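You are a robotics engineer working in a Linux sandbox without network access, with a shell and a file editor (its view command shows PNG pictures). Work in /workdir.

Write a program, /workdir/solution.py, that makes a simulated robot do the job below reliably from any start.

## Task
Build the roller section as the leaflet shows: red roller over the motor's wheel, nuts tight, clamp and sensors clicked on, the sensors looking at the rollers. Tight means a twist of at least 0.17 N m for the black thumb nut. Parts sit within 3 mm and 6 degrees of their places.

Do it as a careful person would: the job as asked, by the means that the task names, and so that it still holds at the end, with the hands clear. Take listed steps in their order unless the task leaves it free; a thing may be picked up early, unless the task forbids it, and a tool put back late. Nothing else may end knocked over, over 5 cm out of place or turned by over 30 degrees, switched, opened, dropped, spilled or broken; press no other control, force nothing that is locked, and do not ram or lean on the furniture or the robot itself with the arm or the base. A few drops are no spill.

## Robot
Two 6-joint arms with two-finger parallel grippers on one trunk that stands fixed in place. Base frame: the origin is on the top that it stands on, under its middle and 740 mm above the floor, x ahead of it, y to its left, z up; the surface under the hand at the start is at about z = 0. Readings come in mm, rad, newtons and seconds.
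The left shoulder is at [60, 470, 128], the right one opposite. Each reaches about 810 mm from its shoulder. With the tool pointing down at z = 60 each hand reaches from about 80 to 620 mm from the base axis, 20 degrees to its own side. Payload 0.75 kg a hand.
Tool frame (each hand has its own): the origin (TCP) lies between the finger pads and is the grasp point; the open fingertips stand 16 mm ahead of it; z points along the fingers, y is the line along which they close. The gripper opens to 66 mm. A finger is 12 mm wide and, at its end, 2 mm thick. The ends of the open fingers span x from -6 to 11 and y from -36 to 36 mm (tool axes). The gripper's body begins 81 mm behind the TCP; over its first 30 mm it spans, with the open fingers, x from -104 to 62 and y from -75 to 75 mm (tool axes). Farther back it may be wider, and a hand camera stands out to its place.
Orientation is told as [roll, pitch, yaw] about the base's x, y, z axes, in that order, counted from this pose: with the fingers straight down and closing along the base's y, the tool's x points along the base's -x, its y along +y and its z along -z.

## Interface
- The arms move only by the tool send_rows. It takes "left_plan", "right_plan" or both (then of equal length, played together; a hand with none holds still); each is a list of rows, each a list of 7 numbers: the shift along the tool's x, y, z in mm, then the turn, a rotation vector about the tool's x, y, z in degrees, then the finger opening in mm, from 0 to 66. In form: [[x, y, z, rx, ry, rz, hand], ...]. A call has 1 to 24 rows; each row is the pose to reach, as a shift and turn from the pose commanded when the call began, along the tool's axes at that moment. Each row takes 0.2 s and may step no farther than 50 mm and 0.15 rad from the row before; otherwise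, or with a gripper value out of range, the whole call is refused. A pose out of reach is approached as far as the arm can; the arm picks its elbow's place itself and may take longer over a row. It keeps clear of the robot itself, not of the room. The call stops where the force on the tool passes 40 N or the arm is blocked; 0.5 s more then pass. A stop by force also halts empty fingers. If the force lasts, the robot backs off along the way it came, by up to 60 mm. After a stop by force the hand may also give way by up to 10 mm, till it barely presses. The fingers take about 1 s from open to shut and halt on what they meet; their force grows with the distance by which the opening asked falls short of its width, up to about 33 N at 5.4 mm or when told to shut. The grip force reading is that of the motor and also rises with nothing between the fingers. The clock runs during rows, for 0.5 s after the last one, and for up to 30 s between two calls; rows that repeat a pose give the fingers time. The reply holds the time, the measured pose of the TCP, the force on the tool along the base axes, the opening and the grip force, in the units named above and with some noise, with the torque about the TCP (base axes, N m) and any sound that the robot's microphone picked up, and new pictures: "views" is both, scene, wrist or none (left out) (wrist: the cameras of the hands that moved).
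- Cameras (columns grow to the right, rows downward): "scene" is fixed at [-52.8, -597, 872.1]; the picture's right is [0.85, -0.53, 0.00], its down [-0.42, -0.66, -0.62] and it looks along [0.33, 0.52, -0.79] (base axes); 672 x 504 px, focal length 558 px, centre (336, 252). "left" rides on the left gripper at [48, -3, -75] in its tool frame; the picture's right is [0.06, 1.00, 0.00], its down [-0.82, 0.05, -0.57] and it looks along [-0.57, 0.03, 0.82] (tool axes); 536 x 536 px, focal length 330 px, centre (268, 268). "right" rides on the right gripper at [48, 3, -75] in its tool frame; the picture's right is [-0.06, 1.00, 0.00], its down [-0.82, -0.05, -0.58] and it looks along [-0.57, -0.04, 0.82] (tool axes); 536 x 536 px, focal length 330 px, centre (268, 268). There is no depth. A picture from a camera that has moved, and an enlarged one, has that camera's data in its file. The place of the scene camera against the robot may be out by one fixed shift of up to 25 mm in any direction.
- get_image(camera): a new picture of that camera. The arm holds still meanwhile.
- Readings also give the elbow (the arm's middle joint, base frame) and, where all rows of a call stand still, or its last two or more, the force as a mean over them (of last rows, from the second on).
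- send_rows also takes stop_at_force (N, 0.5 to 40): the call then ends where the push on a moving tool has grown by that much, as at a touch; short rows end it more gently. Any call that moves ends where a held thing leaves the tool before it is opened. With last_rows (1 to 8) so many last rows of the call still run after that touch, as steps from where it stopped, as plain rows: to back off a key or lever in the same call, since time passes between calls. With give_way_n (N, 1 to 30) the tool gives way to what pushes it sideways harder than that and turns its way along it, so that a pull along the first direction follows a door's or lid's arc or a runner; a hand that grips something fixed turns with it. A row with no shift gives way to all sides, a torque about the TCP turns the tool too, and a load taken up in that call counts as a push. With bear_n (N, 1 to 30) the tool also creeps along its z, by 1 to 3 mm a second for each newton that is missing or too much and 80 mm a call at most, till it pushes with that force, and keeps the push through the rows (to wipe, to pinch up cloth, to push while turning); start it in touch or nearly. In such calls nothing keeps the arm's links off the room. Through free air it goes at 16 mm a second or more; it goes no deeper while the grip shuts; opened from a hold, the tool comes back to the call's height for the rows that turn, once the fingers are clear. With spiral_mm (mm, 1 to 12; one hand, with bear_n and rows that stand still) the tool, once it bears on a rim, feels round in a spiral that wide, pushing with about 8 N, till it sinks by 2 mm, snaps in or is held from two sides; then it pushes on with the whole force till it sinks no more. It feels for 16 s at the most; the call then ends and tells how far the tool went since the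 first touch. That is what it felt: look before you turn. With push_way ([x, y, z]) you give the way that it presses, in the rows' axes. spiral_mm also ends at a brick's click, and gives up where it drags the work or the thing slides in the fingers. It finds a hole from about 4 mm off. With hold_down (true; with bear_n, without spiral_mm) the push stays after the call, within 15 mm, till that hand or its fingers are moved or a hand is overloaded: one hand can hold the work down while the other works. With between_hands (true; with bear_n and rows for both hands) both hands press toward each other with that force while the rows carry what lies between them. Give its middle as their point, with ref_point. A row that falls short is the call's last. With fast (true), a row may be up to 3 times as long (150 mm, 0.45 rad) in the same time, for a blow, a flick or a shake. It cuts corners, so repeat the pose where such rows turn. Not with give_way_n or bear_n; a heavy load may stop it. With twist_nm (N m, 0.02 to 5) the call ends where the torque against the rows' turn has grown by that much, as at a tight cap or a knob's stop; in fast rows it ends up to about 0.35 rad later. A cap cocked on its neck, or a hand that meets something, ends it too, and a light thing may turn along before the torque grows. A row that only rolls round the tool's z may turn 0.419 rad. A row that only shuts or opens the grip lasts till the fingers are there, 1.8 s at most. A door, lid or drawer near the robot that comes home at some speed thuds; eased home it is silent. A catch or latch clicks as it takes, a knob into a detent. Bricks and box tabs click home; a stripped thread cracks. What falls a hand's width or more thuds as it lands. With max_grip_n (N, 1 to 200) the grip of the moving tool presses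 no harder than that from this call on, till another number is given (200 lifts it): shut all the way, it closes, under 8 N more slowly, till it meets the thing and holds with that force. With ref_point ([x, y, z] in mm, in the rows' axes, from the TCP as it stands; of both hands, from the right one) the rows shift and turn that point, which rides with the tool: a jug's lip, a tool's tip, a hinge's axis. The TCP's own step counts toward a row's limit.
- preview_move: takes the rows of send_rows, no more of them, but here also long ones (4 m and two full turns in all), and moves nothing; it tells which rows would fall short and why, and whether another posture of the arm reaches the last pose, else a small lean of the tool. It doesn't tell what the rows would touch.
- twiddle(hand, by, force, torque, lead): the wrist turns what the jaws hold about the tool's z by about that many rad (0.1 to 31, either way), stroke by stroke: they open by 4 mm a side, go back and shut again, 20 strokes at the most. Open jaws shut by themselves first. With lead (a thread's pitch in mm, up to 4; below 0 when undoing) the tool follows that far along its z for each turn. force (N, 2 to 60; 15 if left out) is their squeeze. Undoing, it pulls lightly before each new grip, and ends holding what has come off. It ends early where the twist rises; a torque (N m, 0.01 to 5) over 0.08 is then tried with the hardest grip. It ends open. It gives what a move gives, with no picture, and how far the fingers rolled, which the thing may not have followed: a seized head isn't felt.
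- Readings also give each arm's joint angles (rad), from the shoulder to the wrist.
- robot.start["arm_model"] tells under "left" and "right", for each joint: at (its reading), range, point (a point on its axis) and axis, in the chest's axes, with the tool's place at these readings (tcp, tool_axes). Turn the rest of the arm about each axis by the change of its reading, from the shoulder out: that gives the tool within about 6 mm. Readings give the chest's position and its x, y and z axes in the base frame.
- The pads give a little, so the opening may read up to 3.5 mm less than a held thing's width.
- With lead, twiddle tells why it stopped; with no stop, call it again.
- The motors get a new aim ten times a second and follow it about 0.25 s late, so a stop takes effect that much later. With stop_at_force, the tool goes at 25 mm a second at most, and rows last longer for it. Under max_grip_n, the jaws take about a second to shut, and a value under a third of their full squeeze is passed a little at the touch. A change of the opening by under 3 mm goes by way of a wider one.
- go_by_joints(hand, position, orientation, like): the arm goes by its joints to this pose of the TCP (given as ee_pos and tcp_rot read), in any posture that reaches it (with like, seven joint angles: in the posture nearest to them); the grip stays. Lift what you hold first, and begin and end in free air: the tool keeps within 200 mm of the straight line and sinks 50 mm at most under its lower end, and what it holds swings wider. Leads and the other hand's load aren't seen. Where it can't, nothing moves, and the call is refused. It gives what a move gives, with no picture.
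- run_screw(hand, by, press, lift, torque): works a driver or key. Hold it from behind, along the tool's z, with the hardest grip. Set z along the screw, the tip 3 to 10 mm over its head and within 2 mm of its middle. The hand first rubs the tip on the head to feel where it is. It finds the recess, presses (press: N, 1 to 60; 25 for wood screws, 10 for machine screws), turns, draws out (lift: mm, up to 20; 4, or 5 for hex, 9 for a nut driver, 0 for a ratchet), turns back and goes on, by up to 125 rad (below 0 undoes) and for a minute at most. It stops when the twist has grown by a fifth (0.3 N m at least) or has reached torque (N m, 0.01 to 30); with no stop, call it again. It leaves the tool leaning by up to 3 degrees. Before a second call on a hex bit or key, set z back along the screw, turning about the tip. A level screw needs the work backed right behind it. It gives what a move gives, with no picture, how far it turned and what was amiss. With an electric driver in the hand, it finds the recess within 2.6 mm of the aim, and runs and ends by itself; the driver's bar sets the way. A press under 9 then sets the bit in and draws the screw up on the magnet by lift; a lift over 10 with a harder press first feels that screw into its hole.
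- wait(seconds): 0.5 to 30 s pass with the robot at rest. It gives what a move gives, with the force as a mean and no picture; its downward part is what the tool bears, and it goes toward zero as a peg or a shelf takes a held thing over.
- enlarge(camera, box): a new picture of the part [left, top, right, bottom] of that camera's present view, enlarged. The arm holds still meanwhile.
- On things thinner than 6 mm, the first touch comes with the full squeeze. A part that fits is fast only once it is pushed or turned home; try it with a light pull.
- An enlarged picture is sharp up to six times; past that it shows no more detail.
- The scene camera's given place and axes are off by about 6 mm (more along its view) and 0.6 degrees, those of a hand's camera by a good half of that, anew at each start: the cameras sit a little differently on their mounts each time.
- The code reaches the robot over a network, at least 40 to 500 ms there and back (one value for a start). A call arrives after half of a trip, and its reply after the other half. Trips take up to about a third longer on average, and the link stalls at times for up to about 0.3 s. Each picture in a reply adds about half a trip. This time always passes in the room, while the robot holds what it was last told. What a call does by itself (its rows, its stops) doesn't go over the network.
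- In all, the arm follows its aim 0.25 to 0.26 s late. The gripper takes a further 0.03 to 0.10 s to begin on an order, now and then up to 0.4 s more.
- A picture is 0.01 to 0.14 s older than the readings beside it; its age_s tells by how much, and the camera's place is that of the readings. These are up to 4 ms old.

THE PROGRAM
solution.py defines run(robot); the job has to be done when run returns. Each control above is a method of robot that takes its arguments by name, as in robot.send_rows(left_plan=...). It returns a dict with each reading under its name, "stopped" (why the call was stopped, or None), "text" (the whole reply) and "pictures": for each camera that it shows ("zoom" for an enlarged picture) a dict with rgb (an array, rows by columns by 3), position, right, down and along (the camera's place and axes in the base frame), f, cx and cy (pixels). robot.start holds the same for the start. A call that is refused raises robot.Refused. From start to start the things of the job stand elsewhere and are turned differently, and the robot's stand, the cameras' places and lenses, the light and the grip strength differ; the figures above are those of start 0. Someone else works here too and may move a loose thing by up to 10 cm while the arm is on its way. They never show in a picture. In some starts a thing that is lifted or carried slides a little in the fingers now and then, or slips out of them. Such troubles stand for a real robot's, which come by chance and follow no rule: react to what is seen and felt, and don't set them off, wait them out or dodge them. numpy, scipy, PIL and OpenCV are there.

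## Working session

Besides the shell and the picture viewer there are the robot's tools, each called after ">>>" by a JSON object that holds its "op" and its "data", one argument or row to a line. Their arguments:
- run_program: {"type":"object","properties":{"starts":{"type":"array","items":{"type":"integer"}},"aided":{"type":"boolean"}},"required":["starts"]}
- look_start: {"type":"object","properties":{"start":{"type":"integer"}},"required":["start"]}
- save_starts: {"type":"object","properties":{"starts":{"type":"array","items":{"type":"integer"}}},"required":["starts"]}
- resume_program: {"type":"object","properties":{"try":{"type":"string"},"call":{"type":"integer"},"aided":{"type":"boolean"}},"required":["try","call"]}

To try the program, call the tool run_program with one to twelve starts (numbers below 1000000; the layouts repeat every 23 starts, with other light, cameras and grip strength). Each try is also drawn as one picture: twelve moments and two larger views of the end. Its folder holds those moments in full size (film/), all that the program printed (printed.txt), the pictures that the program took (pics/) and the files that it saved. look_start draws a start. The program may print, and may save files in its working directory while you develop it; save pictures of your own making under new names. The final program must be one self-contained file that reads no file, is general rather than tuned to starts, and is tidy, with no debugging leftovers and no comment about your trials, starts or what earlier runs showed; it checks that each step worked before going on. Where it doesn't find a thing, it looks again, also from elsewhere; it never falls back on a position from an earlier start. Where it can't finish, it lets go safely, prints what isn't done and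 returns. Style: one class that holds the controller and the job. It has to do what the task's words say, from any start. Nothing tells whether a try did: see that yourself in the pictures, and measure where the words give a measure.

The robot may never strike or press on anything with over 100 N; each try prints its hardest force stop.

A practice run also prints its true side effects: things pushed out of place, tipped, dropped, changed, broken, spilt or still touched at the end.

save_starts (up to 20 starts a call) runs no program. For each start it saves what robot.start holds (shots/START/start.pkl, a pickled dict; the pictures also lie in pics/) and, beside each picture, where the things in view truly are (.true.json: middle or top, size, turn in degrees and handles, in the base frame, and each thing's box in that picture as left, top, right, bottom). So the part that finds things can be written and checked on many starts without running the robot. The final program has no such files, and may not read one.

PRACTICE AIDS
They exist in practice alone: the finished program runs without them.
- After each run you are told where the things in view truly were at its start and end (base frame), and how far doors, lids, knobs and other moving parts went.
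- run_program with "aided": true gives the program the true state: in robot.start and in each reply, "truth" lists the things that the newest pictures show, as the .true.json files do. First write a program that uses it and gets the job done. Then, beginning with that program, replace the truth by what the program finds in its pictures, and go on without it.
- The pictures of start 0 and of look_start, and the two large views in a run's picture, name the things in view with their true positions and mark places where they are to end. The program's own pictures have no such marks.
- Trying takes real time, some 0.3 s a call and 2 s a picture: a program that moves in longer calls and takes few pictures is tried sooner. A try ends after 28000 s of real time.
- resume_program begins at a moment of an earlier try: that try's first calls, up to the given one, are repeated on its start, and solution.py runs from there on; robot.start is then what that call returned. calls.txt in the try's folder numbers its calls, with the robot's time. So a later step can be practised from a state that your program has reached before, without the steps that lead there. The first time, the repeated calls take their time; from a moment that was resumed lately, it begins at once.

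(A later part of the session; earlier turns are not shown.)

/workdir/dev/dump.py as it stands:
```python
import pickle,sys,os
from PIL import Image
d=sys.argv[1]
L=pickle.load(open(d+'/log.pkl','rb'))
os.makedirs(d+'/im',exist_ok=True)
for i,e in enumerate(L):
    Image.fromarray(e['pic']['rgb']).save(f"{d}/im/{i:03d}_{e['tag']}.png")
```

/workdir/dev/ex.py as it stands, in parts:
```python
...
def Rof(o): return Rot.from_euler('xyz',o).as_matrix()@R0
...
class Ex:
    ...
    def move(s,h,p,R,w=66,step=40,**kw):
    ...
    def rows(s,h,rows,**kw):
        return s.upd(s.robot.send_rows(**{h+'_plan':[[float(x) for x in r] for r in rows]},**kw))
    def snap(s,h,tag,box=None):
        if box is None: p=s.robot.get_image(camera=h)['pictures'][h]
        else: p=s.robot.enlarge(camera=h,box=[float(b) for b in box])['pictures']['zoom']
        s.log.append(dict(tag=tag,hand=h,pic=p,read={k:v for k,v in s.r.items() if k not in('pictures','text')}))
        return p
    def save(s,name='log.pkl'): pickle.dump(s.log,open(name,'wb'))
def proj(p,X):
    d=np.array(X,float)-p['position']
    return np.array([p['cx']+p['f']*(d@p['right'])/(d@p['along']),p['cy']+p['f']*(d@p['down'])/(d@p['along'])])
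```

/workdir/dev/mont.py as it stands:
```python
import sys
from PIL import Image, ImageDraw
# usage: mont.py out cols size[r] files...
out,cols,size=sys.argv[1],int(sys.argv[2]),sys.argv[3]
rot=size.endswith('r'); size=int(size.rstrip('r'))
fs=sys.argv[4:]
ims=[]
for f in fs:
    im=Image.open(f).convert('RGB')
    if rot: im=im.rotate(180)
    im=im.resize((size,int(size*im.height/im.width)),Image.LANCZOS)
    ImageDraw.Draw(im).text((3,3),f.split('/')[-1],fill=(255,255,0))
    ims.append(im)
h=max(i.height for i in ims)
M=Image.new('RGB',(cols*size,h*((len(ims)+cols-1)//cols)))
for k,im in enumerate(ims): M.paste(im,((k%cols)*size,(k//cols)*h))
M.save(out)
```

View /tmp/a.png

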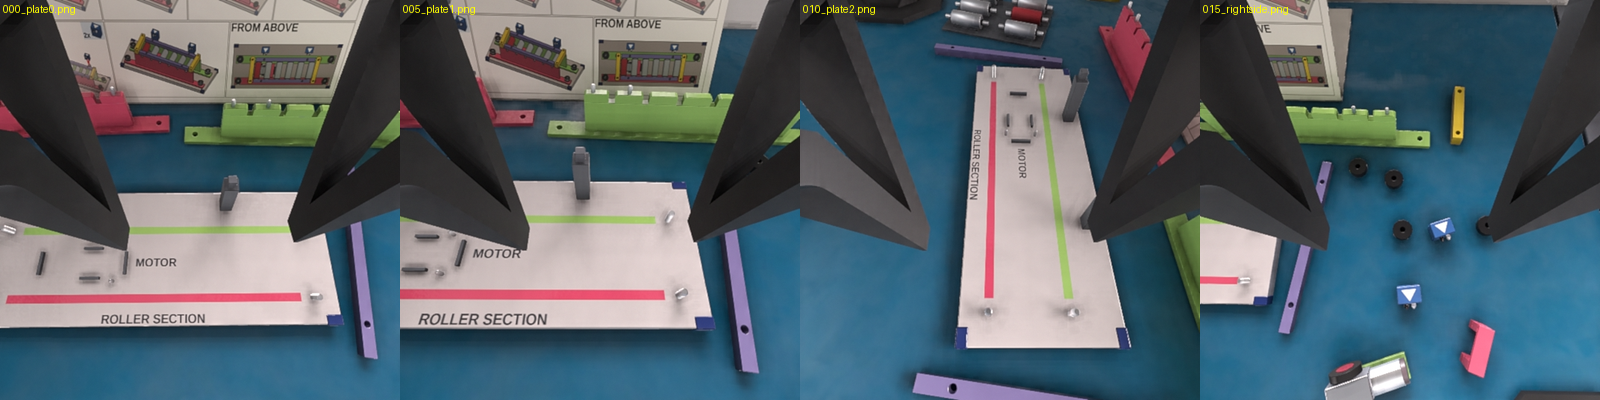

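View /tmp/b.png

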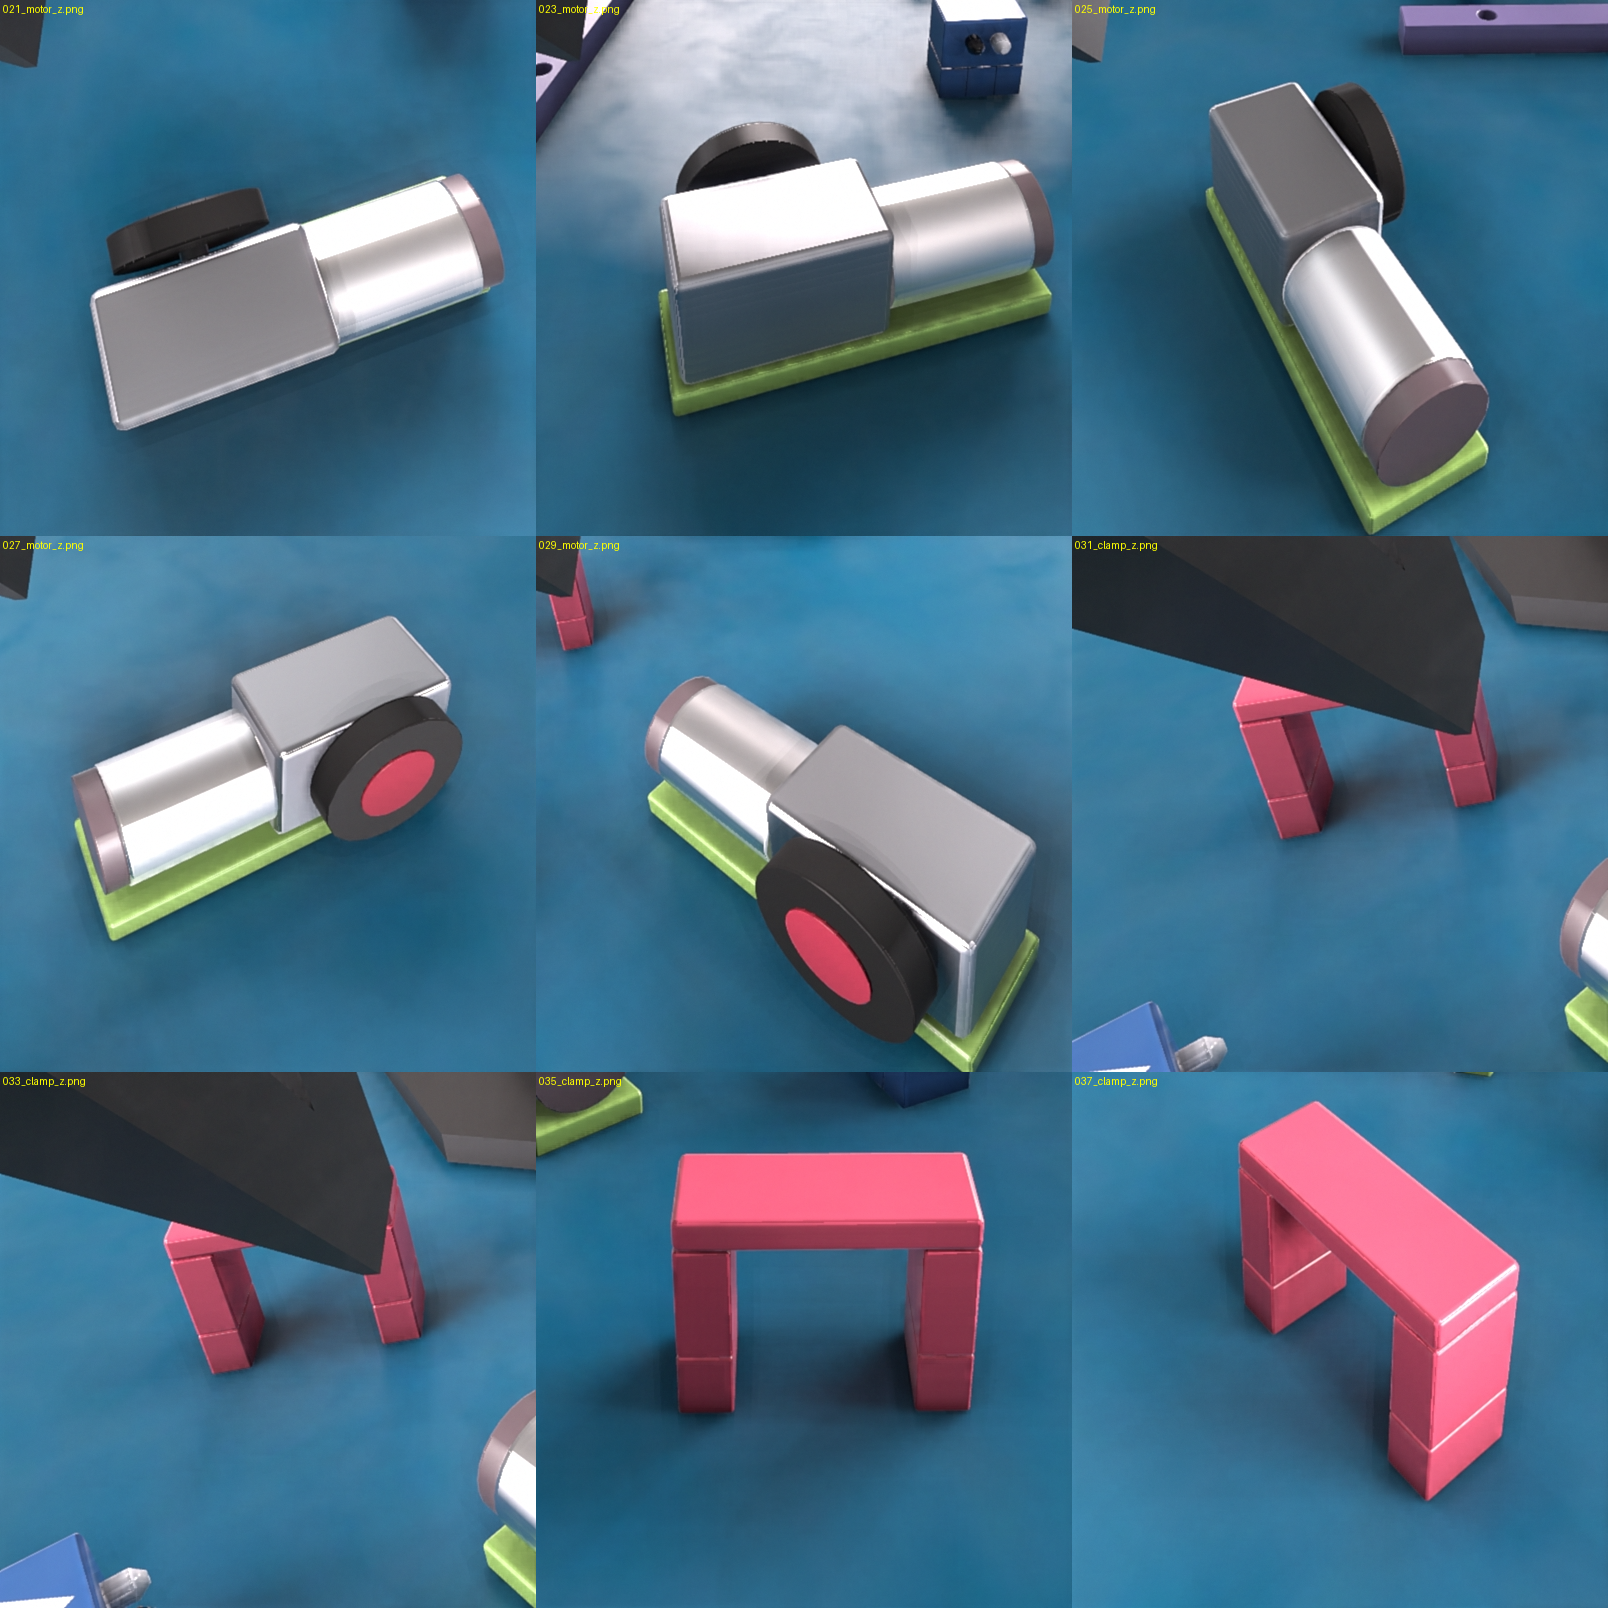

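```bash
cd /workdir; cat > solution.py <<'EOF'
import sys; sys.path.insert(0,'/workdir/dev')
from ex import *
def run(robot):
    E=Ex(robot)
    def tiles(h,tag):
        E.snap(h,tag)
        for x in (0,268):
            for y in (0,268): E.snap(h,tag+'_t',[x,y,x+268,y+268])
    def view(h,tag,X,dist,pitch,yaw,size,zoom=True,ang=14):
        R=Rot.from_euler('z',yaw,degrees=True).as_matrix()@Rof([0,np.radians(pitch),0])
        ray=np.array([-np.sin(np.radians(ang)),0,np.cos(np.radians(ang))])
        tcp=np.array(X)-R@(np.array([48,0,-75])+dist*ray)
        E.move(h,tcp,R); E.move(h,tcp,R)
        p=E.snap(h,tag)
        print(tag,np.round(tcp),E.r[h+'_ee_pos'],E.r[h+'_tcp_rot'],E.r[h+'_joint angles'])
        if zoom:
            c=proj(p,X); a=size/2/dist*330
            c=np.clip(c,a,536-a)
            E.snap(h,tag+'_z',[c[0]-a,c[1]-a,c[0]+a,c[1]+a])
    E.move('right',[300,-300,220],Rof([0,0,0]))
    for yaw,pitch in ((0,10),(0,-40),(70,-35),(150,-35)):
        view('right','sensor',[297,-296,14],170,pitch,yaw,80)
    for yaw,pitch in ((60,10),(60,-40)):
        view('right','nut',[401,-285,8],160,pitch,yaw,70)
    for yaw,pitch in ((0,10),(0,-35),(80,-35)):
        view('right','stop',[503,-376,9],190,pitch,yaw,120)
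    for yaw,pitch in ((0,10),(0,-40),(85,-35)):
        view('right','frameend',[466,-285,35],230,pitch,yaw,170)
    for yaw,pitch in ((0,10),(0,-40)):
        view('right','framemid',[471,-161,35],300,pitch,yaw,300)
    for yaw,pitch in ((85,10),(85,-30)):
        view('right','rail',[320,-181,6],260,pitch,yaw,250)
    E.move('right',[300,-300,220],Rof([0,0,0]))
    for yaw,pitch in ((0,10),(0,-35),(-90,-35),(-90,10)):
        view('left','nest',[300,130,10],220,pitch,yaw,170)
    for yaw,pitch in ((0,5),(0,-40),(-90,-40)):
        view('left','post',[360,130,50],200,pitch,yaw,110)
    for yaw,pitch in ((-90,10),(-30,-40)):
        view('left','stud',[265,205,15],200,pitch,yaw,90)
    E.move('left',[300,30,130],Rof([0,0,-1.57]))
    for w in (66,44,22,0):
        E.rows('left',[[0,0,0,0,0,0,w]]*3); E.snap('left','fing%d'%w); E.snap('left','fing%d_z'%w,[108,130,428,450]); print(E.r['left_width'],E.r['left_finger_force'])
    E.move('left',[300,380,220],Rof([0,0,-0.5]))
    for yaw,pitch in ((-15,10),(-15,-35),(-105,-30),(-105,10)):
        view('left','tray',[281,399,15],270,pitch,yaw,240)
    for yaw,pitch in ((-105,10),(-105,-40),(-15,-40)):
        view('left','roller',[329,386,15],170,pitch,yaw,110)
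    E.save()
EOF
```

```text
(no output)
```

>>> {"op": "run_program", "data": {
  "starts": [0]
}}

```text
start 0: the program ran to its end; ended at 137 s after 144 calls; force stops 0; side effects: none; picture: runs/006_start0/film.png
truly, at the start (base frame, mm): gear motor middle [176.0, -264.0, 20.0], turned -73.0 degrees; pink side frame middle [488.0, 209.0, 35.0], turned -88.0 degrees; green side frame middle [471.0, -161.0, 35.0], turned -92.0 degrees; red drive roller middle [329.0, 386.0, 15.0], turned -105.0 degrees; steel roller middle [246.0, 461.0, 15.0], turned -105.0 degrees; steel roller middle [233.0, 413.0, 15.0], turned -105.0 degrees; steel roller middle [219.0, 365.0, 15.0], turned -105.0 degrees; steel roller middle [342.0, 434.0, 15.0], turned -105.0 degrees; steel roller middle [316.0, 338.0, 15.0], turned -105.0 degrees; guide rail middle [276.0, 269.0, 6.0], turned -8.0 degrees; end stop middle [497.0, 509.0, 9.0], turned -93.0 degrees; guide rail middle [320.0, -181.0, 6.0], turned -7.0 degrees; end stop middle [503.0, -376.0, 9.0], turned -95.0 degrees; motor clamp middle [208.0, -378.0, 18.0], turned -110.0 degrees; black thumb nut middle [417.0, -237.0, 8.0], turned 81.0 degrees; black thumb nut middle [401.0, -285.0, 8.0], turned 60.0 degrees
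truly, at the end (base frame, mm): gear motor middle [176.0, -264.0, 20.0], turned -73.0 degrees; pink side frame middle [488.0, 209.0, 35.0], turned -88.0 degrees; green side frame middle [471.0, -161.0, 35.0], turned -92.0 degrees; red drive roller middle [329.0, 386.0, 15.0], turned -105.0 degrees; steel roller middle [246.0, 461.0, 15.0], turned -105.0 degrees; steel roller middle [233.0, 413.0, 15.0], turned -105.0 degrees; steel roller middle [219.0, 365.0, 15.0], turned -105.0 degrees; steel roller middle [342.0, 434.0, 15.0], turned -105.0 degrees; steel roller middle [316.0, 338.0, 15.0], turned -105.0 degrees; guide rail middle [276.0, 269.0, 6.0], turned -8.0 degrees; end stop middle [497.0, 509.0, 9.0], turned -93.0 degrees; guide rail middle [320.0, -181.0, 6.0], turned -7.0 degrees; end stop middle [503.0, -376.0, 9.0], turned -95.0 degrees; motor clamp middle [208.0, -378.0, 18.0], turned -110.0 degrees; black thumb nut middle [417.0, -237.0, 8.0], turned 81.0 degrees; black thumb nut middle [401.0, -285.0, 8.0], turned 60.0 degrees
12.6, -162.2, 184.2] [-0.004, -0.702, 0.0] [1.189, -0.04, 0.0, 1.927, -0.744, 1.091, 1.491]
rail [ 321. -165.  183.] [321.2, -164.8, 184.2] [0.002, 0.173, 1.489] [0.909, 0.248, 0.0, 1.401, -0.093, 1.639, -0.581]
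rail [ 311. -282.  152.] [311.2, -281.2, 152.3] [0.002, -0.532, 1.484] [0.349, -0.267, 0.0, 2.208, 0.564, 1.035, -1.389]
nest [319. 130. 147.] [319.0, 129.6, 146.9] [0.0, 0.173, -0.002] [0.86, 0.33, 0.0, 1.405, 0.131, 1.52, 0.845]
nest [216. 130. 120.] [217.1, 130.8, 121.8] [-0.002, -0.622, 0.0] [1.45, 0.054, 0.0, 2.002, -0.7, 1.112, 1.778]
nest [300. 214. 120.] [299.3, 213.2, 121.4] [-0.005, -0.613, -1.573] [0.532, -0.134, 0.0, 2.224, 0.719, 0.857, -1.471]
nest [300. 111. 147.] [302.7, 110.5, 147.6] [0.004, 0.18, -1.569] [1.021, 0.379, 0.0, 1.328, -0.096, 1.587, -0.543]
post [370. 130. 169.] [370.6, 129.9, 166.7] [0.004, 0.089, 0.007] [0.803, 0.407, 0.0, 1.211, 0.063, 1.588, 0.808]
post [283. 130. 141.] [284.1, 129.8, 141.9] [-0.007, -0.707, 0.003] [1.299, 0.073, 0.0, 1.943, -0.796, 1.061, 1.681]
post [360. 207. 141.] [359.9, 207.5, 141.8] [-0.005, -0.703, -1.569] [0.417, 0.003, 0.0, 2.03, 0.806, 0.963, -1.585]
stud [265. 185. 132.] [265.9, 185.0, 131.3] [0.007, 0.184, -1.568] [1.004, 0.12, 0.0, 1.758, -0.105, 1.415, -0.541]
stud [198. 243. 106.] [199.0, 244.1, 106.3] [0.003, -0.707, -0.527] [1.407, -0.49, 0.0, 2.634, -0.878, 0.71, 1.484]
65.9 0.1
43.8 0.0
21.8 0.1
0.0 25.9
tray [296. 395. 202.] [295.5, 395.6, 202.4] [0.0, 0.176, -0.258] [0.3, -0.248, 0.0, 1.936, 0.007, 1.634, 0.042]
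stopped stopped in row 6 (left hand): the arm was blocked (upper arm on something outside); the commanded pose is now the measured one
stopped stopped in row 2 (left hand): the arm was blocked (upper arm on something outside); the commanded pose is now the measured one
tray [164. 430. 158.] [196.0, 434.8, 157.7] [0.023, -0.391, -0.141] [0.449, -1.061, 0.0, 2.58, -0.143, 1.26, 0.33]
tray [309. 504. 168.] [309.4, 503.9, 168.1] [-0.004, -0.522, -1.838] [-0.438, -0.131, 0.0, 2.014, 0.386, 1.614, -2.332]
tray [277. 384. 202.] [277.6, 384.8, 201.7] [-0.003, 0.183, -1.836] [0.524, -0.384, 0.0, 2.058, -0.178, 1.52, -1.299]
roller [323. 364. 102.] [324.5, 364.3, 102.2] [0.002, 0.175, -1.831] [0.499, -0.124, 0.0, 2.157, -0.187, 1.154, -1.253]
roller [343. 437.  88.] [342.0, 435.9, 87.7] [-0.003, -0.705, -1.831] [-0.279, 0.099, 0.0, 2.117, 0.599, 1.381, -2.368]
roller [278. 400.  88.] [279.4, 399.6, 89.3] [0.018, -0.702, -0.276] [0.389, -0.745, 0.0, 2.827, -0.251, 0.372, 0.321]
```

```bash
cd /workdir; head -20 runs/006_start0/printed.txt; python3 dev/dump.py runs/006_start0; cd runs/006_start0/im;  python3 /workdir/dev/mont.py /tmp/a.png 3 536r *sensor_z.png *nut_z.png *stop_z.png; python3 /workdir/dev/mont.py /tmp/b.png 3 536r *frame*_z.png *rail_z.png *stud_z.png;  python3 /workdir/dev/mont.py /tmp/c.png 3 536r *nest_z.png *post_z.png *roller_z.png; python3 /workdir/dev/mont.py /tmp/d.png 4 400r *fing*  *tray_z.png
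```

```text
sensor [ 319. -296.  101.] [317.0, -295.9, 98.7] [0.0, 0.183, 0.005] [0.536, 0.038, 0.0, 1.981, 0.096, 1.281, 0.494]
sensor [ 244. -296.   87.] [245.0, -297.9, 85.9] [-0.021, -0.7, 0.019] [1.258, -0.354, 0.0, 2.616, -0.922, 0.885, 1.857]
sensor [ 281. -339.   92.] [281.0, -339.4, 92.0] [0.011, -0.611, 1.211] [0.124, -0.398, 0.0, 2.58, 0.773, 0.822, -1.593]
sensor [ 337. -319.   92.] [338.5, -318.9, 92.6] [-0.003, -0.606, 2.625] [0.246, 0.236, 0.0, 1.854, 0.407, 1.518, -2.499]
nut [ 413. -265.   85.] [413.3, -265.7, 85.7] [-0.002, 0.178, 1.042] [0.565, 0.349, 0.0, 1.587, -0.086, 1.365, -0.454]
nut [ 379. -324.   75.] [378.5, -322.8, 75.3] [0.007, -0.707, 1.04] [0.134, -0.075, 0.0, 2.396, 1.063, 0.632, -1.74]
stop [ 524. -376.  116.] [525.0, -376.7, 116.8] [0.0, 0.175, -0.002] [0.185, 0.564, 0.0, 1.129, 0.033, 1.621, 0.185]
stop [ 442. -376.  100.] [442.0, -376.0, 99.4] [-0.01, -0.614, 0.01] [0.342, -0.08, 0.0, 2.25, -0.489, 0.435, 0.724]
stop [ 492. -436.  100.] [492.2, -437.5, 99.7] [0.0, -0.607, 1.402] [-0.192, 0.318, 0.0, 1.702, 0.653, 1.218, -1.857]
frameend [ 484. -285.  182.] [486.0, -285.3, 182.7] [-0.009, 0.172, -0.003] [0.384, 0.503, 0.0, 1.011, 0.059, 1.791, 0.394]
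frameend [ 365. -285.  144.] [364.0, -283.4, 144.1] [0.002, -0.7, 0.009] [0.812, -0.236, 0.0, 2.279, -0.77, 0.726, 1.297]
frameend [ 458. -376.  152.] [459.4, -377.2, 152.2] [-0.002, -0.609, 1.487] [-0.054, 0.161, 0.0, 1.745, 0.639, 1.279, -1.744]
framemid [ 484. -161.  252.] [480.4, -187.3, 240.1] [0.054, 0.094, 0.179] [0.559, 0.817, 0.0, 0.236, 0.103, 2.155, 0.433]
framemid [ 313. -161.  185.] [312.6, -162.2, 184.2] [-0.004, -0.702, 0.0] [1.189, -0.04, 0.0, 1.927, -0.744, 1.091, 1.491]
rail [ 321. -165.  183.] [321.2, -164.8, 184.2] [0.002, 0.173, 1.489] [0.909, 0.248, 0.0, 1.401, -0.093, 1.639, -0.581]
rail [ 311. -282.  152.] [311.2, -281.2, 152.3] [0.002, -0.532, 1.484] [0.349, -0.267, 0.0, 2.208, 0.564, 1.035, -1.389]
nest [319. 130. 147.] [319.0, 129.6, 146.9] [0.0, 0.173, -0.002] [0.86, 0.33, 0.0, 1.405, 0.131, 1.52, 0.845]
nest [216. 130. 120.] [217.1, 130.8, 121.8] [-0.002, -0.622, 0.0] [1.45, 0.054, 0.0, 2.002, -0.7, 1.112, 1.778]
nest [300. 214. 120.] [299.3, 213.2, 121.4] [-0.005, -0.613, -1.573] [0.532, -0.134, 0.0, 2.224, 0.719, 0.857, -1.471]
nest [300. 111. 147.] [302.7, 110.5, 147.6] [0.004, 0.18, -1.569] [1.021, 0.379, 0.0, 1.328, -0.096, 1.587, -0.543]
```

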